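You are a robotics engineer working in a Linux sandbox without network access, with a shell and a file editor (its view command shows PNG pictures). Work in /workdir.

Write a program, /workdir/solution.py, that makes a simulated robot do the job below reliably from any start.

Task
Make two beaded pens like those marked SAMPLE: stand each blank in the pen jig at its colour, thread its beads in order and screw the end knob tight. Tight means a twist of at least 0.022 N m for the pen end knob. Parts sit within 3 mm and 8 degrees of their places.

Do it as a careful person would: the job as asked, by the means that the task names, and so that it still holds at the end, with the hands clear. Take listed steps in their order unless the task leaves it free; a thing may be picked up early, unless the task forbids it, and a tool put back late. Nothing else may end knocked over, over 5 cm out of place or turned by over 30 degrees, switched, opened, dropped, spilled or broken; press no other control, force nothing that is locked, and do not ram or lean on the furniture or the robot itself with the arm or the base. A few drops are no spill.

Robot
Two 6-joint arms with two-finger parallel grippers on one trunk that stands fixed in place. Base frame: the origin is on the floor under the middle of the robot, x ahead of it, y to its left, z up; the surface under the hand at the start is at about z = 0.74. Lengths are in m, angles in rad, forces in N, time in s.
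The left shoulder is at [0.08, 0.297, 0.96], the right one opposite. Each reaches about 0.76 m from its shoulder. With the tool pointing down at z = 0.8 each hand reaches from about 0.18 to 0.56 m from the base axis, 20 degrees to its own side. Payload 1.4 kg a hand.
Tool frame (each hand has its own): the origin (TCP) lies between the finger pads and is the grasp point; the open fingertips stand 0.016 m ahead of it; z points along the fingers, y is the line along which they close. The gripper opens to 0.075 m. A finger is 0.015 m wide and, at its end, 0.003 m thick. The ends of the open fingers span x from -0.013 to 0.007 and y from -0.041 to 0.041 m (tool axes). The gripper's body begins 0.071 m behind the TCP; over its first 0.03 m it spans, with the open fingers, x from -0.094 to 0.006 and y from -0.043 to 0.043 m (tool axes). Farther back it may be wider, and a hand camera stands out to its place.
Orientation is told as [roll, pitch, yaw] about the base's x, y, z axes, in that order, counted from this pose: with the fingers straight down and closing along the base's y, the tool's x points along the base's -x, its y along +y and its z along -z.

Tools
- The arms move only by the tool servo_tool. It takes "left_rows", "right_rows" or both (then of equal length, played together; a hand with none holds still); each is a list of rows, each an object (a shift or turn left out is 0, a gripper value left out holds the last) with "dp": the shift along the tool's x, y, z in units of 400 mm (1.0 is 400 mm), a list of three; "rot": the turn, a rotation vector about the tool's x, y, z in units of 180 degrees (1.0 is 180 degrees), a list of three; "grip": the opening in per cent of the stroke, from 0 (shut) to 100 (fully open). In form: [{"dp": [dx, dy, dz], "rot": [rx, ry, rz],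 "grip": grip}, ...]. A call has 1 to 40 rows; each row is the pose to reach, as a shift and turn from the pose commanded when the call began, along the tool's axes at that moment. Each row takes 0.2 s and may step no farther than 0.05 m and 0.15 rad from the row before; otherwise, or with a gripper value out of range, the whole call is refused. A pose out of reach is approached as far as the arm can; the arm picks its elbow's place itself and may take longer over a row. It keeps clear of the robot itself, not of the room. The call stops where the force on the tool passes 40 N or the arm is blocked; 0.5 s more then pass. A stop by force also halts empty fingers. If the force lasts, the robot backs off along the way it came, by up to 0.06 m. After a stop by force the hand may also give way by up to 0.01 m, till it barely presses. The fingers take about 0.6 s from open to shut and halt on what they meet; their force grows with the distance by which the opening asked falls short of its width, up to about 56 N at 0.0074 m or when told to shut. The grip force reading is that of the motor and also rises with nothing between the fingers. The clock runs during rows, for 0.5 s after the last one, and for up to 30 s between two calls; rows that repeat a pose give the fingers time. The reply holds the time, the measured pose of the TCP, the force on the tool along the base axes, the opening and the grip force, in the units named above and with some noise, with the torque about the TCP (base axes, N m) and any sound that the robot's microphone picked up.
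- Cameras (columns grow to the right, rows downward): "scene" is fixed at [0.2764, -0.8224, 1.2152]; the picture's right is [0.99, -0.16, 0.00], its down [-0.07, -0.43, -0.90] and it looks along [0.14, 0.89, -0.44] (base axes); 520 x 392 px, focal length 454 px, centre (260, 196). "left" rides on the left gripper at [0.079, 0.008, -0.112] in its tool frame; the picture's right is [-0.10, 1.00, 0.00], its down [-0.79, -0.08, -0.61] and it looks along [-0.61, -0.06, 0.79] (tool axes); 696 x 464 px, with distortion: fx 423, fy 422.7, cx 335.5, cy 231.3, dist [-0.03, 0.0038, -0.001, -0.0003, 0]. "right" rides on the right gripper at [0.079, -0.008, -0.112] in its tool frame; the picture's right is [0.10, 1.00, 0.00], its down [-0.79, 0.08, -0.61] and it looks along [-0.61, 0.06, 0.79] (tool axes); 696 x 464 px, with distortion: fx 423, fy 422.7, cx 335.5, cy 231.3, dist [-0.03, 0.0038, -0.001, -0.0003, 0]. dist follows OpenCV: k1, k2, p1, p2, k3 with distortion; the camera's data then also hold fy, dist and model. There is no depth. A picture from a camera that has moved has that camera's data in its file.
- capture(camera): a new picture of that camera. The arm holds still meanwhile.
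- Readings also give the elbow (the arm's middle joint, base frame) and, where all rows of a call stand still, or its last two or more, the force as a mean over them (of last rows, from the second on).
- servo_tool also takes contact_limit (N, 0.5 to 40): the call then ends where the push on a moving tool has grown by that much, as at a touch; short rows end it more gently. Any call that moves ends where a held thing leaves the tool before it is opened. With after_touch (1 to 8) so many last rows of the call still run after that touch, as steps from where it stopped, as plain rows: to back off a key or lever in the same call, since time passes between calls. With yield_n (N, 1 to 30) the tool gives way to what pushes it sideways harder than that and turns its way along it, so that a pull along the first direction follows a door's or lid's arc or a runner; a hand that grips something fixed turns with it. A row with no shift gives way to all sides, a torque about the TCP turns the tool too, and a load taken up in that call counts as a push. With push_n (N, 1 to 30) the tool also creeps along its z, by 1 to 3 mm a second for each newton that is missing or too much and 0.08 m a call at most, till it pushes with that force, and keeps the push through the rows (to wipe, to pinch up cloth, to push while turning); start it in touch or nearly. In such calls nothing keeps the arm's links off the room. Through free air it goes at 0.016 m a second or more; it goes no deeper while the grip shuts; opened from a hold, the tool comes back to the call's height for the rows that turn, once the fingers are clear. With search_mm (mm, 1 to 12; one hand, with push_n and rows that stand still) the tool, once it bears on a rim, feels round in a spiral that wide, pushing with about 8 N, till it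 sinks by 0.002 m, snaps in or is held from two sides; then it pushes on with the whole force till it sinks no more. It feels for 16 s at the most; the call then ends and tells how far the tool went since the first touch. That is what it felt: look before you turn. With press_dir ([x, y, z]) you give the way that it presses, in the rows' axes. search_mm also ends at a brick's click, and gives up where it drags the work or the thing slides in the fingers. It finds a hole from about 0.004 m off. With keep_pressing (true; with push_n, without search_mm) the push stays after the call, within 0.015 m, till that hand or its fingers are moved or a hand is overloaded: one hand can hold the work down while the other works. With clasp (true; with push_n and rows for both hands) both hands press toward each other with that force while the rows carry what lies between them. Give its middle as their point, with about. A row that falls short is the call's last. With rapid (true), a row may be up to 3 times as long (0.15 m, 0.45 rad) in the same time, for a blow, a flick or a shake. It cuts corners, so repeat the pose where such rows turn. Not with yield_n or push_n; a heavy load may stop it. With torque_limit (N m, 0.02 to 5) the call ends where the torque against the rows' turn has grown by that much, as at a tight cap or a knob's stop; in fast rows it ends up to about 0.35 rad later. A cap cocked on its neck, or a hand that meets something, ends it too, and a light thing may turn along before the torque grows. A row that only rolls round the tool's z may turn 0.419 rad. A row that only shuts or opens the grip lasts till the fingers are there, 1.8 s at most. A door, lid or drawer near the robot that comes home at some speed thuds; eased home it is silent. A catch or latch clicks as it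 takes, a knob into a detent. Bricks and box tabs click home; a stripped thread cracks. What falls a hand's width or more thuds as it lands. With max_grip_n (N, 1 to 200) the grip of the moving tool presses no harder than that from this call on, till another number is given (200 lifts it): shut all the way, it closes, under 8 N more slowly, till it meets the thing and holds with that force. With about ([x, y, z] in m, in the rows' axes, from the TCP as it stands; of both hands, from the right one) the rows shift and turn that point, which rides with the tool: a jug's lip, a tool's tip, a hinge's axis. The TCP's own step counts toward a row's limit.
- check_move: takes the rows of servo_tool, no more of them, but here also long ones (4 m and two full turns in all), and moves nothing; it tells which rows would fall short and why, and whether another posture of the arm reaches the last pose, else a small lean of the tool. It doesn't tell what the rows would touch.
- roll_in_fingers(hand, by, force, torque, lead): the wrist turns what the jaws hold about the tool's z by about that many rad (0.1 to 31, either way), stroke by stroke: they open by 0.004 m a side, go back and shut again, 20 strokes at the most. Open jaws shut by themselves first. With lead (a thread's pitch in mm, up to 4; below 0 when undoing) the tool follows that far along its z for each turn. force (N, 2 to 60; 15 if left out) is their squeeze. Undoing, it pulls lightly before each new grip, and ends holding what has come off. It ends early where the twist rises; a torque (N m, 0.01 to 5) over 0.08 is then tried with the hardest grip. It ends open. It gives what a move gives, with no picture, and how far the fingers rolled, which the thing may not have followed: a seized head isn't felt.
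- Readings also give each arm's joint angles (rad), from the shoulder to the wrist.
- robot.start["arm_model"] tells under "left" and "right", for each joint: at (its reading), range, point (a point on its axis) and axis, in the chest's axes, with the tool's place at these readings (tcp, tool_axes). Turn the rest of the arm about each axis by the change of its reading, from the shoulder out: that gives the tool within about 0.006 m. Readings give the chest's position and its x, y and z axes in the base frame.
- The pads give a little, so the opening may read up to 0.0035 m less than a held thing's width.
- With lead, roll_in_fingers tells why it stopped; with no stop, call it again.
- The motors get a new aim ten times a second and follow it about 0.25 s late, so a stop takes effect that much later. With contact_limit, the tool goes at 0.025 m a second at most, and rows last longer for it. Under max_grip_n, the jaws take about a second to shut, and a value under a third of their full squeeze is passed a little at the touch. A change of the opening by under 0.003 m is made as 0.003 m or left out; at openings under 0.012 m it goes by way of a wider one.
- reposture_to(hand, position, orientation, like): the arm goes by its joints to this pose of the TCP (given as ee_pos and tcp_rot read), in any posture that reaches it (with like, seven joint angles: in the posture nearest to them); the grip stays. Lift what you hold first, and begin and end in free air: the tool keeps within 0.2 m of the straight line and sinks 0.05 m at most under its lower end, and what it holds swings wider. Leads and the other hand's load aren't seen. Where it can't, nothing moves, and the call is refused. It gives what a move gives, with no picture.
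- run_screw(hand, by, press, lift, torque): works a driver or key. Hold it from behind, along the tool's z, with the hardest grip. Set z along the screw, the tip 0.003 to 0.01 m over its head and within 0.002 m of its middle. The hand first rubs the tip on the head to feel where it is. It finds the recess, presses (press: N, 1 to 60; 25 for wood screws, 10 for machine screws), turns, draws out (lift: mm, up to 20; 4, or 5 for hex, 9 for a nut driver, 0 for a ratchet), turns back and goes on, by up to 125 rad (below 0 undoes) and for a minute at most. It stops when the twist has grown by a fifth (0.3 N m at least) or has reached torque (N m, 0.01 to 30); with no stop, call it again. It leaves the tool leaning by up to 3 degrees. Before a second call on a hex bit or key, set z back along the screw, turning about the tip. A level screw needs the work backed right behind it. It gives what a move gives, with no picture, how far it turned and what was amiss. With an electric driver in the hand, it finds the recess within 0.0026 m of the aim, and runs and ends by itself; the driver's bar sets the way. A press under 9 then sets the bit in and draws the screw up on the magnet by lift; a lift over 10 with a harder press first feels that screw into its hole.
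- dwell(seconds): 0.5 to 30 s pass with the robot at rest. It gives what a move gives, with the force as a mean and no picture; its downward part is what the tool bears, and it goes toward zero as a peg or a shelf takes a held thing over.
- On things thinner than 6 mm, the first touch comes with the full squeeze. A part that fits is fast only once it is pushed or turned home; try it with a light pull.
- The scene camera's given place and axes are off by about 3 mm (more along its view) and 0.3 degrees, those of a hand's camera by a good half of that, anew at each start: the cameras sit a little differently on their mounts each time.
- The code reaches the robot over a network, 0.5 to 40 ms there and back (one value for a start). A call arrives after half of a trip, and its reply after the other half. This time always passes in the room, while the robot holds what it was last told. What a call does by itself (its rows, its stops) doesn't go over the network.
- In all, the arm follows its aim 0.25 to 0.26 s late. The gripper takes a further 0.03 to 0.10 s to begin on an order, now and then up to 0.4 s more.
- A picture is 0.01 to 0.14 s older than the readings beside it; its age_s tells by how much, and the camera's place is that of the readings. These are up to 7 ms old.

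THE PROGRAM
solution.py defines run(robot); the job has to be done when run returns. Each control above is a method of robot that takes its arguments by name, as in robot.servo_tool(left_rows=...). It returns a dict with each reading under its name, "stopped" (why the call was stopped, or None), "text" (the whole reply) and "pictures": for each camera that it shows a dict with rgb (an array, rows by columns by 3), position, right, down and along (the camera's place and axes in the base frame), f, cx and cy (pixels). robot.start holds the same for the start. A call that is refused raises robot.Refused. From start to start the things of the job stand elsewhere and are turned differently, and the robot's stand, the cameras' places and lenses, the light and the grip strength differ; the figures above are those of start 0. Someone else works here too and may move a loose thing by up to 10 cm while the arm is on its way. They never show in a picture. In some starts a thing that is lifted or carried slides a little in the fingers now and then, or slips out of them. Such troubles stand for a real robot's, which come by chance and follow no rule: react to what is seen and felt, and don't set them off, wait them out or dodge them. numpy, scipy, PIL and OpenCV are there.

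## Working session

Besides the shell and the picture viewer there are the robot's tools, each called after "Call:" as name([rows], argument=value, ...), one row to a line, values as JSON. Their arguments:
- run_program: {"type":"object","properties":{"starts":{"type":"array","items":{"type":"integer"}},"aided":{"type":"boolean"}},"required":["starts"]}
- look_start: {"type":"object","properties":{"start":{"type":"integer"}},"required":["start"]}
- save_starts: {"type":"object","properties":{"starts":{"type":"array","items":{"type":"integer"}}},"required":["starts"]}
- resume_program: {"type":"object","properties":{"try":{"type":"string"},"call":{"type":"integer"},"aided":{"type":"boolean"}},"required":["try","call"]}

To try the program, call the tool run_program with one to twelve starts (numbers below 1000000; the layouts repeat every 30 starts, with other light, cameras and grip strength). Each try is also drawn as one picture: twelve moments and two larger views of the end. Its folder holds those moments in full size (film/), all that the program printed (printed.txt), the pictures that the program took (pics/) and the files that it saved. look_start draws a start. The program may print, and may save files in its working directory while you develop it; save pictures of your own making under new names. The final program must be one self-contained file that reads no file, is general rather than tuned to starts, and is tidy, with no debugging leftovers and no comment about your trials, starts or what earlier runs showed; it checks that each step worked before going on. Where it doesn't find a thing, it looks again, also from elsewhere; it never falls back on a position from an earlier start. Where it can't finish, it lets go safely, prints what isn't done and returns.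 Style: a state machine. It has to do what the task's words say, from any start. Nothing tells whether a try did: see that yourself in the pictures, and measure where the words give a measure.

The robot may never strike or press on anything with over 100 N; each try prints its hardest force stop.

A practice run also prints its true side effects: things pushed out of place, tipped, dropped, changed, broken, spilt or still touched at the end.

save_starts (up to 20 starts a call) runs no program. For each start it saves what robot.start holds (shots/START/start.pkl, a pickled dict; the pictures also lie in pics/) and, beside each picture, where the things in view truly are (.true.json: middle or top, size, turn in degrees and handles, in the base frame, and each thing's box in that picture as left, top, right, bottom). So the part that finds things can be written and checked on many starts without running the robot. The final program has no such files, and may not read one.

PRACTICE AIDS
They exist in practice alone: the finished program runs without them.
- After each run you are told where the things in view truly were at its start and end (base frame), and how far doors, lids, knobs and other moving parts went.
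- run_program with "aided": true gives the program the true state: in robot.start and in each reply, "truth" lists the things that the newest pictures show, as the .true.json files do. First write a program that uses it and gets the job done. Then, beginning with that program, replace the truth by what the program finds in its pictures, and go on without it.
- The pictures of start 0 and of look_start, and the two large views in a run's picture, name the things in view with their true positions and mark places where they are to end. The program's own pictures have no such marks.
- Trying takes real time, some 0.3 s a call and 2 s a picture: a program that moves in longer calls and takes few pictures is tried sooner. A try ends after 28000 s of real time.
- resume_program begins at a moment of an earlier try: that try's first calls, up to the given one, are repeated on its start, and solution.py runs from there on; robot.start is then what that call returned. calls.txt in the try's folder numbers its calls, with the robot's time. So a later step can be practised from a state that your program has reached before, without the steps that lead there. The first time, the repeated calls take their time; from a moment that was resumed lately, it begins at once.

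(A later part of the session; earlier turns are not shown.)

```bash
cd /workdir && cat src/80_job*
```

```text
# ---------------------------------------------------------------- the job

PATIENCE = 5            # setbacks of one step before its pen is given up
HOVER = 0.0035
SQUEEZE = 18.0
TWIST = 0.035           # N m at which a stroke on the knob ends; tight is 0.022
THREAD_PITCH = 0.5 * MM


class State(enum.Enum):
    SURVEY = 'survey'
    CHOOSE = 'choose'
    INSPECT = 'inspect'
    PICK = 'pick'
    SET_DOWN = 'set_down'
    STAND = 'stand'
    THREAD = 'thread'
    START_KNOB = 'start_knob'
    TIGHTEN = 'tighten'
    RECOVER = 'recover'
    FINISH = 'finish'
    DONE = 'done'


class Job:
    """The state machine. Each state is a method that returns the next state or raises a Setback."""

    def __init__(self, robot):
        self.rig = Rig(robot)
        self.scene = Scene()
        self.planner = Planner(self.rig, self.scene)
        self.state = State.SURVEY
        self.recipes = {}       # what each sample bears, from the collar up
        self.tight = set()
        self.setbacks = collections.Counter()
        self.step = None        # the pen in work, and how many parts it has; -1 before its blank stands
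        self.part = None        # the loose part that is to be picked
        self.hand = None
        self.held = None        # the part in that hand: its pose in tool axes, the end that goes first at -z
        self.facing = None      # the tool's axes for bringing it to the jig
        self.exits = {}         # the shift that takes a hand out of a narrow place
        self.tours = 0

    def advance(self):
        try:
            self.state = getattr(self, self.state.value)()
        except (Setback, self.rig.robot.Refused) as trouble:
            print(f'{self.state.value}: {trouble}')
            self.setbacks[self.step] += 1
            hopeless = self.setbacks[self.step] > PATIENCE + 2 or self.setbacks[None] >= PATIENCE
            self.state = State.DONE if self.state is State.FINISH else State.FINISH if hopeless else State.RECOVER

    # ------------------------------------------------------------ states

    def survey(self):
        """Look the table over with both hands; the first time, also calibrate and read the samples."""
        rig, scene = self.rig, self.scene
        views = self.tour()
        if not self.recipes:
            calibrate(rig.hands, views)
            scene.find_fixtures(views)
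        scene.find_loose(views)
        if not self.recipes:
            self.recipes = {name: scene.read_sample(name, self.look_at(origin + 0.075 * UP, (10, 22), (0.2, 0.25, 0.3)) + views)
                            + [KNOB] for name, origin in scene.samples.items()}
        return State.CHOOSE

    def choose(self):
        """Both blanks come first, then all beads, then the knobs."""
        steps = [(name, len(self.scene.pens[name]) if name in self.scene.pens else -1) for name in BLANKS if name not in self.tight]
        steps = [step for step in steps if self.setbacks[step] < PATIENCE]
        if not steps:
            return State.FINISH

        def urgency(step):
            left = len(self.recipes[step[0]]) - step[1]
            return step[1] >= 0, left <= 1, self.setbacks[step], left

        self.step = min(steps, key=urgency)
        return State.TIGHTEN if self.step[1] == len(self.recipes[self.step[0]]) else State.INSPECT

    def inspect(self):
        """Look closely at the likeliest part till one proves to be of the wanted kind."""
        scene, kind = self.scene, self.wanted
        group = next((group for group in LOOKALIKES if kind in group), (kind,))
        guesses = [part for part in scene.parts if part.kind is kind or part.kind in group and not part.checked]
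        if not guesses:
            raise Setback(f'no {kind.name} is in view')
        guess = max(guesses, key=lambda part: (part.kind is kind, part.quality))
        focus, views = guess.pose.p + 0.02 * UP * (kind.blank and guess.upright), []
        for count in (2, 4):
            views = self.look_at(focus, (40, 28, 55, 70, 82), (0.17, 0.2, 0.24, 0.3), count, views)
            fits = [scene.locate_blank(guess, views)] if kind.blank else [scene.locate(k, guess.pose.p, views) for k in group]
            found = sorted(filter(None, fits), key=lambda part: -part.claim - 0.1 * (part.kind is guess.kind))
            if found and found[0].upright and all(rival.claim < found[0].claim - 0.2 for rival in found[1:]):
                break
        scene.parts.remove(guess)
        if not found:
            if guess.quality > 1.0:
                raise Setback(f'the {guess.kind.name} is no longer where it was')
            return State.INSPECT
        self.part = found[0]
        self.part.checked = True
        scene.parts.append(self.part)
        return State.PICK if self.part.kind is kind else State.INSPECT

    def pick(self):
        rig, scene, part = self.rig, self.scene, self.part
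        grasp = self.planner.grasp(part, self.name)
        if grasp is None:
            raise Setback(f'the fingers cannot get at the {part.kind.name}')
        hand = self.hand = grasp.hand
        self.park(rig.other(hand))
        hold = Pose(np.zeros(3), part.pose.R).inverse() @ grasp.pose
        standing = part.kind.blank and part.upright
        entry = 0.025 * UP - 0.05 * ahead(grasp.pose.R) if standing else 0.05 * UP
        self.go(hand, (part.pose @ hold).shifted(entry), grasp.gap)
        views = [rig.look(hand.name)]
        solids = scene.tall_solids(part)
        self.exits[hand] = entry
        rig.settle(hand, (follow_loose(part, views, solids) @ hold).shifted(0.022 * UP), 0.0015, 0.008, 1)
        views.append(rig.look(hand.name))
        part.pose = follow_loose(part, views, solids)
        rig.settle(hand, part.pose @ hold, 0.0008, 0.012, 4)
        views.append(rig.look(hand.name))
        part.pose = follow_loose(part, views, solids)
        rig.grip(hand, 0, max_grip_n=SQUEEZE)
        if abs(hand.gap + MM - grasp.width) > 0.003:
            rig.grip(hand, grasp.gap)
            raise Setback(f'the fingers did not close on the {part.kind.name} as expected')
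        scene.parts.remove(part)
        seat = squared_up(part.kind, hand.pose.inverse() @ part.pose)
        self.take(Part(part.kind, Pose(seat.p, seat.R @ rot_x(math.pi * (grasp.end > 0)))))
        self.exits[hand] = lift_of(part) * UP
        self.withdraw(hand)
        self.check_hold([rig.look(hand.name)])
        self.facing = self.planner.facing(hand, self.held, self.name)
        if self.facing is None:
            return State.SET_DOWN
        return State.STAND if part.kind.blank else State.START_KNOB if part.kind is KNOB else State.THREAD

    def set_down(self):
        """Rest the held part on the table, to be grasped anew."""
        rig, hand = self.rig, self.hand
        pose, placed = self.planner.set_down(hand, self.held, self.name)
        self.park(rig.other(hand))
        self.go(hand, pose.shifted(0.04 * UP))
        rig.settle(hand, pose.shifted(0.007 * UP), 0.002, tries=2)
        self.exits[hand] = 0.05 * UP
        rig.glide(hand, hand.aim.shifted(-0.009 * UP), step=0.002)
        self.let_go()
        self.scene.parts.append(placed)
        self.setbacks[self.step] += 0.5
        return State.CHOOSE

    def stand(self):
        """Stand the held blank in the jig."""
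        rig, scene, hand, name = self.rig, self.scene, self.hand, self.name
        hole = scene.holes[name]
        depth = JIG_TOP - STANDING - BLANK_FOOT
        posts = self.bring(hole, depth, hole + 0.035 * UP, (25, 38))
        for height in (0.01, 0.007, 0.007):
            rig.settle(hand, self.hover(hole, height), 0.001, tries=4)
            for view in self.watch(posts)[1:]:
                hole = find_marks([RINGS[name]], scene.holes[name], [view], [self.outline], across(view, hole)).pose.p
            if norm((self.foot - hole)[:2]) < 0.002:
                break
        self.exits[hand] = 0.07 * UP
        rig.glide(hand, hand.aim.shifted((hole[2] - self.foot[2] - depth - 0.003) * UP), step=0.004, contact_limit=8)
        if hole[2] - self.foot[2] < depth - 0.015:
            raise Setback(f'the {name} blank did not go into the jig')
        scene.pens[name] = []
        self.exits[hand] = -BACK_OFF * ahead(self.facing) + 0.01 * UP
        self.let_go()
        return self.check_pen()

    def thread(self):
        """Put the held bead on the rod, take it well down and let it slide the rest of the way."""
        hand, beads = self.hand, self.scene.pens[self.name]
        tip = self.put_on(0.0075, 0.004)
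        self.exits[hand] = 0.05 * UP
        self.rig.glide(hand, hand.aim.shifted((tip[2] - self.foot[2] - self.descent) * UP), step=0.004)
        beads.append(self.held.kind)
        self.exits[hand] = -BACK_OFF * ahead(self.facing) + 0.01 * UP
        self.let_go()
        return self.check_pen()

    def start_knob(self):
        """Set the held knob on the rod and turn it till the thread bites, which a light pull proves."""
        rig, scene, hand, name = self.rig, self.scene, self.hand, self.name
        self.put_on(0.0055, 0.0)
        self.park(rig.other(hand))
        centre = (hand.pose @ self.held.pose).p
        yaws = headings_from(hand, hand.aim, centre, Space(scene.tall_solids(name)), self.planner.resting(hand))
        if rig.send({hand: [hand.joints_for(hand.aim.turned(rot_z(yaw), centre), 0) for yaw in yaws]}):
            raise Setback('the knob did not turn')
        seated, top = hand.aim, scene.pens[name][-1]
        below = hand.pose.local(find_marks([top], centre - (0.012 + top.height / 2) * UP, [rig.look(hand.name)], [self.outline]).pose.p)
        low = hand.pose.p[2]
        for _ in range(8):
            if hand.pose.p[2] < low + 0.006:
                rig.glide(hand, hand.aim.shifted(0.004 * UP), step=0.002)
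        view = rig.look(hand.name)
        rise = hand.pose.p[2] - low
        left = find_marks([top], hand.pose.apply(below) - rise / 2 * UP, [view], [self.outline], np.diag([0.3, 0.3, 1.0])).pose.p
        if hand.pose.apply(below)[2] - left[2] > rise / 2:
            self.setbacks[self.step] += 1
            self.withdraw(hand)
            if self.setbacks[self.step] < PATIENCE:
                return State.START_KNOB
            raise Setback('the knob does not take the thread')
        rig.glide(hand, seated, step=0.002)
        scene.pens[name].append(KNOB)
        self.exits[hand] = 0.035 * UP
        self.let_go()
        return State.CHOOSE

    def tighten(self):
        """One hand holds the barrel while the other turns the knob, stroke by stroke, till the twist ends two strokes."""
        rig, scene, name = self.rig, self.scene, self.name
        hand, pitch, first, last, hold = self.planner.screwing(name)
        self.park(hand)
        self.hold_barrel(rig.other(hand), hold)
        top = scene.pens[name][-2]
        marks = [lowered(top, 0.011 + top.height / 2), KNOB]
        centre = scene.on_axis(name, scene.stack_top(name, -1) + 0.011)

        def arc(start, end, rise):
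            yaws = np.linspace(start, end, math.ceil(abs(end - start) / YAW_STEP) + 1)
            return [hand.joints_for(holding(centre + rise * UP, attitude(yaw, pitch)), 0) for yaw in yaws]

        self.go(hand, holding(centre + 0.03 * UP, attitude(last, pitch)), 0.028)
        self.exits[hand] = 0.035 * UP
        views = []
        for start, end in ((last, last), (last, first)):
            rig.send({hand: arc(start, end, 0.03) + arc(end, end, 0.02)})
            views.append(rig.look(hand.name))
        fit = find_marks(marks, centre, views)
        if fit.quality < 0.5:
            raise Setback(f'the knob of the {name} pen is not seen')
        centre, yaw, turned, stops = fit.pose.p, first, 0.0, 0
        while stops < 2:
            if turned > 30 * math.pi:
                raise Setback(f'the knob of the {name} pen does not get tight')
            rig.send({hand: arc(yaw, first, 0.005) + arc(first, first, 0.003) + arc(first, first, 0.001)})
            rig.grip(hand, 0, max_grip_n=10)
            if abs(hand.gap + 0.5 * MM - 2 * KNOB.radius) > 0.002:
                rig.grip(hand, 0.028)
                raise Setback(f'the fingers did not close on the knob of the {name} pen')
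            stopped = rig.send({hand: arc(first, last, 0.001)[1:]}, torque_limit=TWIST)
            yaw = first + wrap(heading(ahead(hand.aim.R)) - first)
            rig.grip(hand, 0.028)
            turned += max(first - yaw, 0.5)
            stops = stops + 1 if stopped and 'torque' in stopped and first - yaw < 0.7 * (first - last) else 0
        self.withdraw(hand)
        self.park(hand)
        rig.grip(rig.other(hand), 0.04)
        self.tight.add(name)
        return State.CHOOSE

    def recover(self):
        """Get the hands free, see what the pen in work still bears, and look the table over again."""
        rig = self.rig
        if self.held and self.hand.gap < 0.002:
            self.take(None)
        for hand in rig.hands:
            if not (self.held and hand is self.hand) and hand.gap < 0.022:
                rig.grip(hand, 0.034)
        for hand in rig.hands:
            self.withdraw(hand)
        if self.held:
            return State.SET_DOWN
        if self.step and self.name in self.scene.pens:
            self.take_stock()
        return State.SURVEY

    def finish(self):
        for hand in self.rig.hands:
            self.withdraw(hand)
        if self.held:
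            self.set_down()
        for hand in self.rig.hands:
            self.park(hand)
        return State.DONE

    def report(self):
        for name in BLANKS:
            if name not in self.scene.pens:
                print(f'Not done: the {name} blank does not stand in the jig.')
            elif name not in self.tight:
                missing = ', '.join(kind.name for kind in self.recipes[name][len(self.scene.pens[name]):])
                print(f'Not done: the {name} pen ' + (f'lacks {missing}.' if missing else 'is not screwed tight.'))
            else:
                print(f'The {name} pen is done.')

    # ------------------------------------------------------------ moving

    @property
    def name(self):
        return self.step[0]

    @property
    def wanted(self):
        name, count = self.step
        return BLANKS[name] if count < 0 else self.recipes[name][count]

    def withdraw(self, hand):
        if hand in self.exits:
            shift = self.exits.pop(hand)
            poses = (hand.aim.shifted(share * shift) for share in np.linspace(0, 1, 8)[1:])
            poses = list(itertools.takewhile(lambda pose: hand.joints_for(pose, 0.01) is not None, poses))
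            stopped = poses and self.rig.glide(hand, *poses)
            if stopped:
                raise Setback(f'the {hand.name} hand was stopped: {stopped}')

    def travel(self, hand, q, gap=None):
        self.withdraw(hand)
        if norm(q - hand.told) > 0.002:
            self.rig.travel(hand, q, self.scene.space(), gap)

    def go(self, hand, pose, gap=None):
        self.travel(hand, hand.reach(pose), gap)

    def park(self, hand):
        self.travel(hand, hand.rest)

    def take(self, part):
        """Note what the working hand holds."""
        self.held = part
        if part is None:
            self.hand.load = np.zeros((0, 4))
        elif part.kind.blank:
            self.hand.load = np.array([(*part.pose.apply(z * UP), 0.006) for z in np.arange(BLANK_FOOT + 0.005, BLANK_TIP, 0.009)])
        else:
            self.hand.load = np.array([(*part.pose.p, norm(part.kind.points).max())])

    def let_go(self):
        self.rig.grip(self.hand, self.hand.gap + 0.015)
        self.take(None)
        self.withdraw(self.hand)

    def hold_barrel(self, hand, hold):
        rig, name = self.rig, self.name
        origin = self.scene.on_axis(name, STANDING)
        entry = -0.045 * ahead(hold.R)
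        self.go(hand, hold.shifted(entry), 0.036)
        seen = find_marks([stub(BLANKS[name])], origin, [rig.look(hand.name)], free=SIDEWAYS).pose.p
        self.exits[hand] = 1.2 * entry
        rig.glide(hand, hold.shifted(seen - origin), step=0.006)
        rig.settle(hand, hold.shifted(seen - origin), 0.001, 0.008, 3)
        rig.grip(hand, 0, max_grip_n=22)
        if abs(hand.gap + MM - 2 * BLANKS[name].radius) > 0.0025:
            raise Setback(f'the fingers did not close on the {name} barrel')

    # ------------------------------------------------------------ looking

    def tour(self):
        """Pictures from both hands along the survey poses, turned a little differently each round."""
        rig = self.rig
        if self.tours:
            for hand in rig.hands:
                self.park(hand)
        turn = (0, 6, -6)[self.tours % 3]
        self.tours += 1

        def stop(hand, index):
            x, y, z, yaw, pitch, roll = SURVEY[(index + 7 * (hand is rig.right)) % len(SURVEY)]
            return hand.solve(Pose(np.array([x, y * hand.side, z]),
                                   attitude(*np.radians([(yaw + turn) * hand.side, pitch, roll * hand.side]))))

        views = []
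        rig.move_together({rig.left: stop(rig.left, 0)}, {rig.left: FULL_GAP})
        for index in range(len(SURVEY)):
            if rig.move_together({hand: stop(hand, index) for hand in rig.hands}, dict.fromkeys(rig.hands, FULL_GAP)):
                raise Setback('a hand was stopped while looking round')
            views += [rig.look(hand.name) for hand in rig.hands]
        return views

    def look_at(self, point, slopes, ranges, count=2, views=()):
        """Pictures of a point from different sides, at these slopes (degrees) and ranges; the first of each is best."""
        rig = self.rig
        views = list(views)

        def merit(sight, reach):
            apart = min([angle_between(sight, point - view.camera.p) for view in views] + [1.2])
            return apart - 4 * reach - 0.8 * abs(math.asin(-sight[2]) - slopes[0] * DEG) if apart > 0.25 else None

        for hand in sorted(rig.hands, key=lambda hand: -hand.side * point[1]):
            self.park(rig.other(hand))
            self.withdraw(hand)
            while len(views) < count:
                posts = rig.viewpoints(hand, point, self.scene.space(), merit, ranges, np.radians(slopes))
                if not self.take_post(hand, posts):
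                    break
                views.append(rig.look(hand.name))
            if len(views) == count:
                break
        if not views:
            raise Setback('there is no place to look from')
        return views

    def take_post(self, hand, posts):
        """Bring a hand to the next of these viewpoints to which there is a way."""
        for q in itertools.islice(posts, 6):
            if self.rig.route(hand, q, self.scene.space(), FULL_GAP):
                self.travel(hand, q, FULL_GAP)
                return True
        return False

    def check_hold(self, views):
        if self.hand.gap < 0.002 or follow_held(self.held, self.hand, views).quality < 0.6 * self.held.kind.least:
            raise Setback(f'the {self.held.kind.name} is not held as it should be')

    def check_pen(self):
        """See with both hands that the last part is where it belongs."""
        views = [self.rig.look(hand.name) for hand in self.rig.hands]
        if not self.scene.shows_part(self.name, len(self.scene.pens[self.name]) - 1, views):
            self.take_stock()
            if len(self.scene.pens.get(self.name, [None] * 99)) != self.step[1] + 1:
                raise Setback(f'the {self.wanted.name} is not on its place')
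        return State.CHOOSE

    def take_stock(self):
        """Look closely at the pen in work and strike out what it does not bear."""
        scene, name = self.scene, self.name
        views = self.look_at(scene.on_axis(name, scene.stack_top(name) - 0.01), (12, 25), (0.19, 0.23, 0.28), 3)
        while name in scene.pens and scene.shows_part(name, len(scene.pens[name]) - 1, views) is False:
            if scene.pens[name]:
                scene.pens[name].pop()
            else:
                del scene.pens[name]

    # ------------------------------------------------------------ lining up

    @property
    def lead(self):
        """The end of the held part that goes first, in tool axes."""
        kind = self.held.kind
        return self.held.pose.apply((BLANK_FOOT if kind.blank else -kind.height / 2) * UP)

    @property
    def foot(self):
        return self.hand.pose.apply(self.lead)

    @property
    def descent(self):
        """How far the hand takes a part down the rod."""
        return min(0.025, TIP - self.scene.stack_top(self.name) - 0.002)

    @property
    def outline(self):
        return (self.hand.pose @ self.held.pose).apply(self.held.kind.points)

    def hover(self, spot, height):
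        """The tool pose at which the held part stands upright this high over a spot."""
        R = swing(self.facing @ self.held.axis, UP) @ self.facing
        return Pose(spot + height * UP - R @ self.lead, R)

    def bring(self, spot, depth, focus, slopes):
        """Carry the held part over a spot and set the other hand to watch it go down by depth. Returns further posts."""
        rig, hand = self.rig, self.hand
        self.go(hand, self.hover(spot, 0.028))
        self.exits[hand] = 0.03 * UP
        tool = self.hover(spot, 0)
        outline = (tool @ self.held.pose).apply(self.held.kind.points)
        rods = [hole - spot for name, hole in self.scene.holes.items() if name != self.name]

        def merit(sight, reach):
            finger = tool.apply(finger_corners(hand.gap, -np.sign(sight @ tool.R[:, 1]), 0, 2))
            sideways = np.cross(unit(level(sight)), UP)
            return (2.5 * min(share_in_view(outline, finger, sight), 0.6) + 2 * min(abs(sideways @ ahead(tool.R)), 0.75)
                    + 25 * min(0.025, *(abs(sideways @ rod) for rod in rods)) - 5 * reach)

        work = [tool.shifted(rise * UP - back * ahead(tool.R))
                for rise, back in ((0, 0), (0.028, 0), (-depth, 0), (0.01 - depth, BACK_OFF))]
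        posts = rig.viewpoints(rig.other(hand), focus, self.scene.space(), merit, (0.2, 0.24, 0.28, 0.34), np.radians(slopes), work)
        self.take_post(rig.other(hand), posts)
        return posts

    def watch(self, posts):
        """The working hand's picture and, if it shows the fingertips, the watching hand's; both correct the held part's pose."""
        rig, hand = self.rig, self.hand
        views = [rig.look(hand.name)]
        for _ in range(3):
            side = rig.look(rig.other(hand).name)
            if side.inside(side.project(hand.pose.p), 20) and register(side, hand, self.outline):
                views.append(side)
                break
            if not self.take_post(rig.other(hand), itertools.islice(posts, 12, None, 4)):
                break
        self.check_hold(views)
        return views

    def put_on(self, dip, least):
        """Line the held part up with the rod and lower it by dip under the tip, of which it must sink least. Returns the tip."""
        rig, scene, hand, name = self.rig, self.scene, self.hand, self.name
        tip = scene.on_axis(name, TIP)
        marks = rod_marks(scene.pens[name], TIP - scene.stack_top(name))
        posts = self.bring(tip, self.descent, tip, (-8, 3, 14, 26))
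        for nudge in (0, 0, 1.2, -1.2, 2.4, -2.4):
            aside = nudge * MM * ahead(self.facing)
            rig.settle(hand, self.hover(tip, 0.013), 0.002, 0.008, 2)
            tip = find_marks(marks, tip, self.watch(posts), [self.outline]).pose.p
            for _ in range(3):
                rig.settle(hand, self.hover(tip + aside, HOVER), 0.0005)
                tip = find_marks(marks, tip, self.watch(posts), [self.outline], np.diag([1, 1, 0.5]), 0.003).pose.p
                if norm((self.foot - tip - aside)[:2]) < 0.0009:
                    break
            if rig.glide(hand, hand.aim.shifted((tip[2] - self.foot[2] - dip) * UP), step=0.002):
                raise Setback(f'the {hand.name} hand was stopped at the rod')
            rod = find_marks(marks, tip, self.watch(posts), [self.outline], SIDEWAYS, 0.005).pose.p
            if tip[2] - self.foot[2] > least and norm((self.foot - rod)[:2]) < 0.0022:
                return tip
            rig.glide(hand, self.hover(tip, 0.022), step=0.005)
        raise Setback(f'the {self.held.kind.name} does not go on the rod')


def run(robot):
    job = Job(robot)
    while job.state is not State.DONE:
        job.advance()
    job.report()
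```

```bash
cd /workdir && cat src/30_rig* src/40_calib*
```

```text
# ---------------------------------------------------------------- pictures and motion

class View:
    """A picture, the pose of its camera and where the hands were."""

    def __init__(self, picture, name, hands):
        self.name = name
        self.rgb = np.asarray(picture['rgb'])
        self.focal = np.array([picture['f'], picture.get('fy', picture['f'])])
        self.centre = np.array([picture['cx'], picture['cy']])
        self.dist = np.array(picture.get('dist', np.zeros(5)), float)
        axes = Rotation.from_matrix(np.array([picture[k] for k in ('right', 'down', 'along')]).T).as_matrix()
        self.camera = Pose(np.array(picture['position'], float), axes)
        self.arms = {h.name: (h.read.copy(), h.lag, h.gap) for h in hands}
        self.tools = {}
        self.place(hands)

    def place(self, hands):
        """Work out the true poses of the tools and of the camera from the calibration."""
        for hand in hands:
            q, lag, gap = self.arms[hand.name]
            self.tools[hand.name] = (hand.pose_at(q, lag), gap)
            if hand.name == self.name:
                self.camera = self.tools[hand.name][0] @ hand.mount
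                self.gain = hand.gain

    def shift(self, shift):
        tool, gap = self.tools[self.name]
        self.camera, self.tools[self.name] = self.camera.shifted(shift), (tool.shifted(shift), gap)

    def balanced(self):
        """The picture with the colour cast taken out, so that the table is a grey of 100."""
        return np.minimum(self.rgb * self.gain.astype(np.float32), np.float32(255 * self.gain.min()))

    def project(self, points):
        local = self.camera.local(points)
        xy = np.clip(local[..., :2] / np.maximum(local[..., 2:], 5 * MM), -2, 2)
        x, y = xy[..., 0], xy[..., 1]
        k1, k2, p1, p2, _ = self.dist
        r2 = x * x + y * y
        radial = 1 + k1 * r2 + k2 * r2 * r2
        bent = np.stack([x * radial + 2 * p1 * x * y + p2 * (r2 + 2 * x * x),
                         y * radial + p1 * (r2 + 2 * y * y) + 2 * p2 * x * y], -1)
        return bent * self.focal + self.centre

    def sight(self, pixels):
        """Unit directions of pixels in the camera's axes."""
        pixels = np.asarray(pixels, float)
        xy = cv2.undistortPoints(((pixels - self.centre) / self.focal).reshape(-1, 1, 2), np.eye(3), self.dist)
        xy = xy.reshape(pixels.shape)
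        return unit(np.concatenate([xy, np.ones_like(xy[..., :1])], -1))

    def rays(self, pixels):
        return self.sight(pixels) @ self.camera.R.T

    def at_height(self, pixels, z):
        rays = self.rays(pixels)
        return self.camera.p + rays * ((z - self.camera.p[2]) / np.minimum(rays[..., 2:], -1e-3))

    def scale(self, point):
        """Pixels per metre at a point."""
        return self.focal[0] / max(self.camera.local(point)[2], 0.01)

    def inside(self, pixels, border=0):
        size = np.array(self.rgb.shape[1::-1])
        return ((pixels >= border) & (pixels <= size - 1 - border)).all(-1)

    def mask(self, solids, grow=0):
        """The pixels that these convex solids, each given by its corners, cover."""
        mask = np.zeros(self.rgb.shape[:2], np.uint8)
        for corners in solids:
            if (self.camera.local(corners)[:, 2] > 0.01).all():
                hull = cv2.convexHull(self.project(corners).astype(np.float32))
                cv2.fillConvexPoly(mask, np.int32(np.round(hull * 16)), 1, shift=4)
        if grow:
            mask = cv2.dilate(mask, cv2.getStructuringElement(cv2.MORPH_ELLIPSE, (2 * grow + 1,) * 2))
        return mask > 0

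    def cover(self, grow=0, but=()):
        """The pixels that the grippers hide, but for some fingers, each given as its hand's name and its side."""
        solids = []
        for name, (tool, gap) in self.tools.items():
            own = [finger_corners(gap, sign, i, i + 2) for sign in (-1, 1) if (name, sign) not in but
                   for i in range(len(FINGER_SECTIONS) - 1)]
            own.append(np.array(list(itertools.product((-0.094, 0.009), (-0.05, 0.05), (-0.06, -0.09)))))
            if name != self.name:
                own.append(np.array(list(itertools.product((-0.075, -0.013), (-0.03, 0.03), (-0.09, -0.24)))))
            solids += [tool.apply(corners) for corners in own]
        return self.mask(solids, grow)

    def table_colour(self):
        """The usual colour of the table in this picture; None where it shows too little of it."""
        pixels = np.moveaxis(np.mgrid[4:self.rgb.shape[1]:8, 4:self.rgb.shape[0]:8], 0, -1).reshape(-1, 2)
        x, y, _ = self.at_height(pixels, TABLE).T
        pixels = pixels[(x > 0.24) & (x < 0.74) & (abs(y) < 0.55) & ~self.cover(6)[pixels[:, 1], pixels[:, 0]]]
        return np.median(self.rgb[pixels[:, 1], pixels[:, 0]], 0) + 0.5 if len(pixels) > 100 else None


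class Rig:
    """Sends joint paths to the robot as tool rows and keeps track of its readings."""

    def __init__(self, robot):
        self.robot = robot
        chest = np.array([0.0, 0.0, round(robot.start['chest position'][2], 2)])
        self.hands = [Hand('left', chest), Hand('right', chest)]
        self.left, self.right = self.hands
        self.note(robot.start)
        for hand in self.hands:
            hand.told = hand.read.copy()

    def other(self, hand):
        return self.right if hand is self.left else self.left

    def note(self, reply):
        self.reply = reply
        for hand in self.hands:
            R = Rotation.from_euler('xyz', reply[f'{hand.name}_tcp_rot']).as_matrix() @ FINGERS_DOWN
            pose = Pose(np.array(reply[f'{hand.name}_ee_pos'], float), R)
            q = np.array(reply[f'{hand.name}_joint angles'], float)[[0, 1, 3, 4, 5, 6]]
            tool, points, axes = hand.chain(q)
            jacobian = np.vstack([np.cross(axes, tool.p - points).T / 0.15, axes.T / 0.7, np.eye(6)])
            q += np.linalg.lstsq(jacobian, np.r_[(pose.p - tool.p) / 0.15, rot_log(R @ tool.R.T) / 0.7, np.zeros(6)],
                                 rcond=None)[0]
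            if hand.read is not None:
                hand.lag = float(np.clip(hand.lag + (q[0] - hand.read[0]) / JOINT_PLAY[0], -1, 1))
            hand.read = q
            hand.gap = reply[f'{hand.name}_finger_gap']

    def look(self, name):
        return View(self.robot.capture(camera=name)['pictures'][name], name, self.hands)

    def send(self, paths, gaps=None, **options):
        """Play joint paths of equal length, one row a waypoint. Returns why the robot stopped, if it did."""
        length = len(next(iter(paths.values())))
        for first in range(0, length, 40):
            rows = {}
            for hand, path in paths.items():
                origin = hand.chain(hand.told)[0].inverse()
                steps = [origin @ hand.chain(q)[0] for q in path[first:first + 40]]
                grip = {'grip': float(np.clip(100 * gaps[hand] / FULL_GAP, 0, 100))} if gaps and hand in gaps else {}
                rows[f'{hand.name}_rows'] = [{'dp': (s.p / 0.4).tolist(), 'rot': (rot_log(s.R) / math.pi).tolist(), **grip}
                                             for s in steps]
            self.note(self.robot.servo_tool(**rows, **options))
            stopped = self.reply['stopped']
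            for hand, path in paths.items():
                played = [hand.told] + path[first:first + 40]
                if not stopped:
                    hand.told = played[-1].copy()
                else:
                    hand.told = hand.read.copy() if 'measured' in stopped else self.progress(hand, played)
            if stopped:
                return stopped
        return None

    @staticmethod
    def progress(hand, path):
        """The point of a joint path at which a stopped hand stands."""
        fine = np.concatenate([np.linspace(a, b, 25) for a, b in zip(path, path[1:])])
        here = hand.chain(hand.read)[0].p
        return min(fine, key=lambda q: norm(hand.chain(q)[0].p - here) + 0.01 * norm(q - hand.read))

    @staticmethod
    def sweep(hand, start, end, step=0.035):
        """Waypoints on the straight joint path, each within a row's reach of the one before."""
        count = 1
        while True:
            path = list(np.linspace(start, end, count + 1))
            tools = [hand.chain(q)[0] for q in path]
            excess = max(max(norm(b.p - a.p) / step, norm(rot_log(a.R.T @ b.R)) / 0.135)
                         for a, b in zip(tools, tools[1:]))
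            if excess <= 1:
                return path[1:]
            count = max(count + 1, int(count * excess))

    def move_together(self, targets, gaps=None):
        paths = {hand: self.sweep(hand, hand.told, q) for hand, q in targets.items()}
        length = max(map(len, paths.values()))
        return self.send({hand: list(np.linspace(hand.told, q, length + 1)[1:]) for hand, q in targets.items()}, gaps)

    def route(self, hand, goal, space, gap, detours=0):
        """Corners of a joint path to goal that keeps clear of the solids and of the other arm; None if there is none.

        With detours, so many random poses near both ends are tried as well, and the way may be narrower."""
        other = self.other(hand)
        theirs = other.spheres(other.told, other.gap, loaded=True)

        def room(q):
            spheres = hand.spheres(q, gap, loaded=True)
            return min(space.clearance(spheres), separation(spheres, theirs) - 0.008)

        ends = [(hand.pose_at(q), room(q)) for q in (hand.told, goal)]
        margin = 0.012 if detours else 0.02

        def free(a, b):
            for q in self.sweep(hand, a, b, 0.008):
                tcp = hand.pose_at(q).p
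                if room(q) < min(margin, *(left - MM + 10 * margin * norm(tcp - end.p) for end, left in ends)):
                    return False
            return True

        corners = [hand.told, goal, hand.rest, hand.solve(Pose(np.array([0.4, 0.25 * hand.side, 1.05]), attitude(0, 0.8)))]
        poses = [end.shifted(rise * UP - back * unit(level(end.p - hand.base)))
                 for (end, _), rise, back in itertools.product(ends, (0, 0.05, 0.12, 0.23), (0, 0.06, 0.14)) if rise + back]
        poses += [Pose(end.p + 0.06 * noise[:3] + 0.03 * UP, end.R @ rot_exp(0.15 * noise[3:]))
                  for end, _ in ends for noise in np.random.default_rng(0).normal(size=(detours, 6))]
        corners += [q for q in map(hand.joints_for, poses) if q is not None and room(q) > 0.008]
        places = np.array([np.r_[hand.pose_at(q).p, 0.1 * q] for q in corners])
        cost = cdist(places, places) + 0.05
        checked = set()
        while True:
            before = shortest_path(cost, indices=0, return_predecessors=True)[1]
            if before[1] < 0:
                return None
            way = [1]
            while way[0]:
                way.insert(0, before[way[0]])
            legs = [leg for leg in zip(way, way[1:]) if leg not in checked]
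            blocked = next((leg for leg in legs if not free(corners[leg[0]], corners[leg[1]]) or checked.add(leg)), None)
            if blocked is None:
                return [corners[k] for k in way[1:]]
            cost[blocked] = cost[blocked[::-1]] = np.inf

    def travel(self, hand, goal, space, gap=None):
        widest = max(hand.gap, gap or 0)
        corners = self.route(hand, goal, space, widest) or self.route(hand, goal, space, widest, 60)
        if corners is None:
            raise Setback(f'no free way for the {hand.name} hand')
        path = []
        for start, end in zip([hand.told] + corners, corners):
            path += self.sweep(hand, start, end) + [end]
        stopped = self.send({hand: path}, None if gap is None else {hand: gap})
        if stopped:
            raise Setback(f'the {hand.name} hand was stopped: {stopped}')

    def line(self, hand, start, end, step):
        """Joint waypoints that take the tool straight from one pose to another."""
        count = max(1, math.ceil(max(norm(end.p - start.p) / step, norm(rot_log(start.R.T @ end.R)) / 0.1)))
        return [hand.reach(start.toward(end, t)) for t in np.linspace(0, 1, count + 1)[1:]]

    def glide(self, hand, *poses, step=0.01, gap=None, **options):
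        path = []
        for start, end in zip((hand.aim,) + poses, poses):
            path += self.line(hand, start, end, step)
        return self.send({hand: path}, None if gap is None else {hand: gap}, **options)

    def settle(self, hand, goal, tolerance, hop=0.016, tries=8):
        """Come down on goal again and again, aiming off by what friction took, till the tool stands there."""
        target, above = hand.reach(goal), hand.reach(goal.shifted(hop * UP))
        bias = np.zeros(6)
        for attempt in range(tries):
            path = self.sweep(hand, hand.told, above + bias) + list(np.linspace(above, target, 3) + bias)
            if self.send({hand: path}):
                raise Setback(f'the {hand.name} hand was stopped')
            miss = hand.pose.apply(GRIP) - goal.apply(GRIP)
            if norm(miss * [1, 1, 0.35]) < tolerance * (1 + 0.15 * attempt):
                break
            bias -= (0.8 if attempt < 2 else 0.5) * (hand.read - target)

    def grip(self, hand, gap, **options):
        self.send({hand: [hand.told]}, {hand: gap}, **options)

    def viewpoints(self, hand, target, space, merit, ranges, slopes, other_at=()):
        """Joint angles from which the hand's camera sees target, the best by merit(sight line, range) first, if it has any.

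        They leave room for the other hand at all the poses other_at, and look past it at the first of these."""
        other = self.other(hand)
        theirs = [other.spheres(q, other.gap) for q in map(other.reach, other_at)] or [other.spheres(other.told, other.gap)]
        apart = space.distances(np.r_[target, 0.004][None])[0] > 0
        options = []
        for bearing, slope, reach in itertools.product(np.arange(0, 360, 12) * DEG, slopes, ranges):
            sight = attitude(bearing, math.pi / 2 - slope)
            worth = merit(sight[:, 2], reach)
            if worth is None:
                continue
            for dip, lean in itertools.product((0.15, -0.08, -0.3), (0, -0.45, 0.45)):
                R = sight @ rot_z(lean) @ rot_y(dip - math.asin(hand.mount.R[0, 2]))
                pose = Pose(target - reach * sight[:, 2] - R @ hand.mount.p, R)
                q = hand.solve(pose)
                if q is not None and hand.freedom(q) > 0.12:
                    cost = 0.1 * (abs(lean) + abs(dip)) + 0.03 * norm(q - hand.told) + 4 * hand.strain(q)
                    options.append((worth - cost, pose, sight[:, 2], reach))
        for _, pose, sight, reach in sorted(options, key=lambda option: -option[0]):
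            q = hand.joints_for(pose)
            if q is None:
                continue
            spheres = hand.spheres(q, FULL_GAP)
            beam = np.array([(*(target - d * sight), 0.004 + 0.03 * d) for d in np.arange(0.01, reach, 0.006)])
            if (space.clearance(spheres) > 0.015 and (space.distances(beam)[:, apart] > 0).all() and separation(beam, theirs[0]) > 0
                    and all(separation(spheres, each) > 0.025 for each in theirs)):
                yield q

# ---------------------------------------------------------------- self-calibration

# Survey poses of the left hand, mirrored for the right: x, y, z, yaw, pitch, roll (degrees).
SURVEY = [(0.27, 0.37, 0.92, 10, -22, 0), (0.41, 0.40, 0.93, 15, -8, 0), (0.485, 0.36, 0.995, -10, 12, 8),
          (0.38, 0.42, 0.95, -40, 5, -12), (0.45, 0.24, 0.99, -60, 27, -8), (0.525, 0.19, 1.015, -20, 28, 0),
          (0.45, 0.15, 1.02, -15, 35, 12), (0.41, 0.10, 0.97, 5, 0, -14), (0.34, 0.10, 0.91, -30, -12, 0),
          (0.24, 0.12, 0.91, -20, -18, 5), (0.31, 0.12, 0.86, -30, 25, 10), (0.35, 0.20, 0.88, -75, 20, 0),
          (0.36, 0.17, 0.95, -15, 48, -10), (0.29, 0.29, 0.90, 20, 12, 10)]
ARM_SPREAD = np.r_[np.array([0.45, 0.4, 0.4, 2.5, 1.5, 3.0]) * DEG, [1.0 * MM] * 3]    # joint offsets and shift


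def sample(image, pixels):
    """Bilinear values of a float image at an array of pixel positions."""
    shape = pixels.shape[:-1]
    grid = pixels.reshape(-1, shape[-1], 2).astype(np.float32)
    parts = [cv2.remap(image, grid[i:i + 30000], None, cv2.INTER_LINEAR, borderMode=cv2.BORDER_REPLICATE)
             for i in range(0, len(grid), 30000)]
    return np.concatenate(parts).reshape(shape + image.shape[2:])


def fit_gain(hand, views):
    colours = [colour for colour in (view.table_colour() for view in views) if colour is not None]
    hand.gain = 100 / np.median(colours, 0)


def fit_mount(hand, views):
    """Shift the camera on its mount till the model's fingertips cover those in its pictures."""
    grey = np.mean([np.log(v.rgb.mean(2) + 10) for v in views], 0).astype(np.float32)
    grey = cv2.GaussianBlur(grey, (0, 0), 0.8)
    view = views[0]
    (_, back, front, thick), (z1, back1, front1, thick1) = FINGER_SECTIONS[:2]
    edges = [((back1, 0, z1), (back, 0, FINGER_TIP), 14), ((back, 0, FINGER_TIP), (front, 0, FINGER_TIP), 8),
             ((front, 0, FINGER_TIP), (front, thick, FINGER_TIP), 8),
             ((front, thick, FINGER_TIP), (front1, thick1, z1), 16)]
    tool, gap = view.tools[hand.name]
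    points, normals = [], []
    for sign, (a, b, count) in itertools.product((-1, 1), edges):
        line = (np.linspace(a, b, count + 2)[1:-1] + [0, gap / 2, 0]) * [1, sign, 1]
        along = unit(np.diff(view.project(tool.apply(line[[0, -1]])), axis=0)[0])
        points.append(tool.apply(line))
        normals += [sign * np.array([along[1], -along[0]])] * count
    points, normals = np.vstack(points), np.array(normals)
    best = np.zeros(3)
    for step, reach in ((0.5 * MM, 10), (0.12 * MM, 5)):
        shifts = best + step * np.array(list(itertools.product(range(-reach, reach + 1), repeat=3)))
        pixels = view.project(points - (shifts @ tool.R.T)[:, None])
        contrast = sample(grey, pixels + normals) - sample(grey, pixels - normals)
        best = shifts[np.argmax(np.tanh(contrast / 0.6).mean(1) - 0.002 * (norm(shifts) / MM) ** 2 / 4)]
    hand.mount = hand.mount.shifted(best)


def match_views(views):
    """Pairs of sight lines that show the same feature: first view, second view, and both directions."""
    sift = cv2.SIFT_create(700, contrastThreshold=0.02, enable_precise_upscale=True)
    features = []
    for view in views:
        free = np.uint8(~view.cover(10))
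        points, codes = sift.detectAndCompute(cv2.cvtColor(view.rgb, cv2.COLOR_RGB2GRAY), free)
        keep = [i for i, point in enumerate(points) if point.size < 14]
        features.append((view.sight([points[i].pt for i in keep]), np.sqrt(codes[keep] / codes[keep].sum(1)[:, None]))
                        if len(keep) > 10 else None)
    pairs = []
    for i, j in itertools.combinations([k for k, f in enumerate(features) if f], 2):
        likeness = features[i][1] @ features[j][1].T
        best = likeness.argmax(1)
        second, first = np.sqrt(np.maximum(2 - 2 * np.partition(likeness, -2, axis=1)[:, -2:], 0)).T
        good = np.flatnonzero((first < 0.75 * second) & (first < 0.4) & (likeness.argmax(0)[best] == np.arange(len(best))))
        good = good[np.argsort(first[good])][:60]
        pairs += [(i, j, *features[i][0][k], *features[j][0][best[k]]) for k in good]
    pairs = np.array(pairs).reshape(-1, 8)
    return pairs[:, 0].astype(int), pairs[:, 1].astype(int), pairs[:, 2:5], pairs[:, 5:]


def fit_offsets(hands, views):
    """Find the joints' zero offsets that make all sight lines to common features meet.

    Returns the share of the matches that the fit explains and their number."""
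    i, j, sight_i, sight_j = match_views(views)
    owner = [[hand.name for hand in hands].index(view.name) for view in views]
    wobble = np.array([0.08, 0.04, 0.04, 0.06, 0.06, 0.08]) * DEG
    spread = np.r_[ARM_SPREAD, ARM_SPREAD, np.tile(wobble, len(views))]
    x = np.zeros(len(spread))
    for tolerance in np.r_[np.geomspace(0.08, 0.0015, 18), [0.0015] * 4]:
        places, axes, moves = [], [], np.zeros((len(views), 6, len(x)))
        anchors = []
        for hand, own in zip(hands, (x[:9], x[9:18])):
            # The readings of an arm are nearly true at the spot of the table that lies ahead of its shoulder.
            spot = Pose(np.array([0.48, 0.3 * hand.side, TABLE]), FINGERS_DOWN)
            hand.offsets = own[:6].copy()
            tool, points, joints = hand.chain(hand.true_joints(hand.solve(spot)))
            hand.shift = spot.p - tool.p + own[6:]
            anchors.append(np.c_[-np.cross(joints, tool.p - points).T, np.eye(3)])
        for n, (view, k) in enumerate(zip(views, owner)):
            own = slice(18 + 6 * n, 24 + 6 * n)
            tool, points, joints = hands[k].chain(hands[k].true_joints(*view.arms[view.name][:2]) + x[own])
            camera = tool @ hands[k].mount
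            places.append(camera.p + hands[k].shift)
            axes.append(camera.R)
            moves[n, :, own] = moves[n, :, 9 * k:9 * k + 6] = np.vstack([joints.T, np.cross(joints, camera.p - points).T])
            moves[n, 3:, 9 * k:9 * k + 9] += anchors[k]
        places, axes = np.array(places), np.array(axes)
        a, b = np.einsum('nij,nj->ni', axes[i], sight_i), np.einsum('nij,nj->ni', axes[j], sight_j)
        base = places[j] - places[i]
        normal = np.cross(a, b)
        range_a = (np.cross(base, b) * normal).sum(1) / (norm(normal) ** 2 + 1e-9)
        range_b = (np.cross(base, a) * normal).sum(1) / (norm(normal) ** 2 + 1e-9)
        size = np.hypot(norm(np.cross(base, a)), norm(np.cross(base, b))) + 1e-6
        miss = (base * normal).sum(1) / size
        sound = (np.minimum(range_a, range_b) > 0.06) & (places[i, 2] + range_a * a[:, 2] > TABLE - 0.02 - 3 * tolerance)
        weight = sound / (1 + (miss / tolerance) ** 2) / tolerance
        flat = miss[:, None] / size[:, None]
        by_base = normal - flat * (2 * base - a * (a * base).sum(1)[:, None] - b * (b * base).sum(1)[:, None])
        by_i = np.c_[np.cross(a, np.cross(b, base) + flat * base * (a * base).sum(1)[:, None]), -by_base]
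        by_j = np.c_[np.cross(b, np.cross(base, a) + flat * base * (b * base).sum(1)[:, None]), by_base]
        rows = (np.einsum('nk,nkm->nm', by_i, moves[i]) + np.einsum('nk,nkm->nm', by_j, moves[j])) * (weight / size)[:, None]
        x -= np.linalg.solve(0.3 * rows.T @ rows + np.diag(spread ** -2), 0.3 * rows.T @ (weight * miss) + x / spread ** 2)
    for view in views:
        view.place(hands)
    explained = sound & (abs(miss) < 0.003)
    return explained.mean(), explained.sum()


def calibrate(hands, views):
    for hand in hands:
        fit_mount(hand, [view for view in views if view.name == hand.name])
    share, count = fit_offsets(hands, views)
    if share < 0.18 or count < 250:
        raise Setback('the pictures do not fit together')
    for hand in hands:
        fit_gain(hand, [view for view in views if view.name == hand.name])
    for view in views:
        view.place(hands)
```

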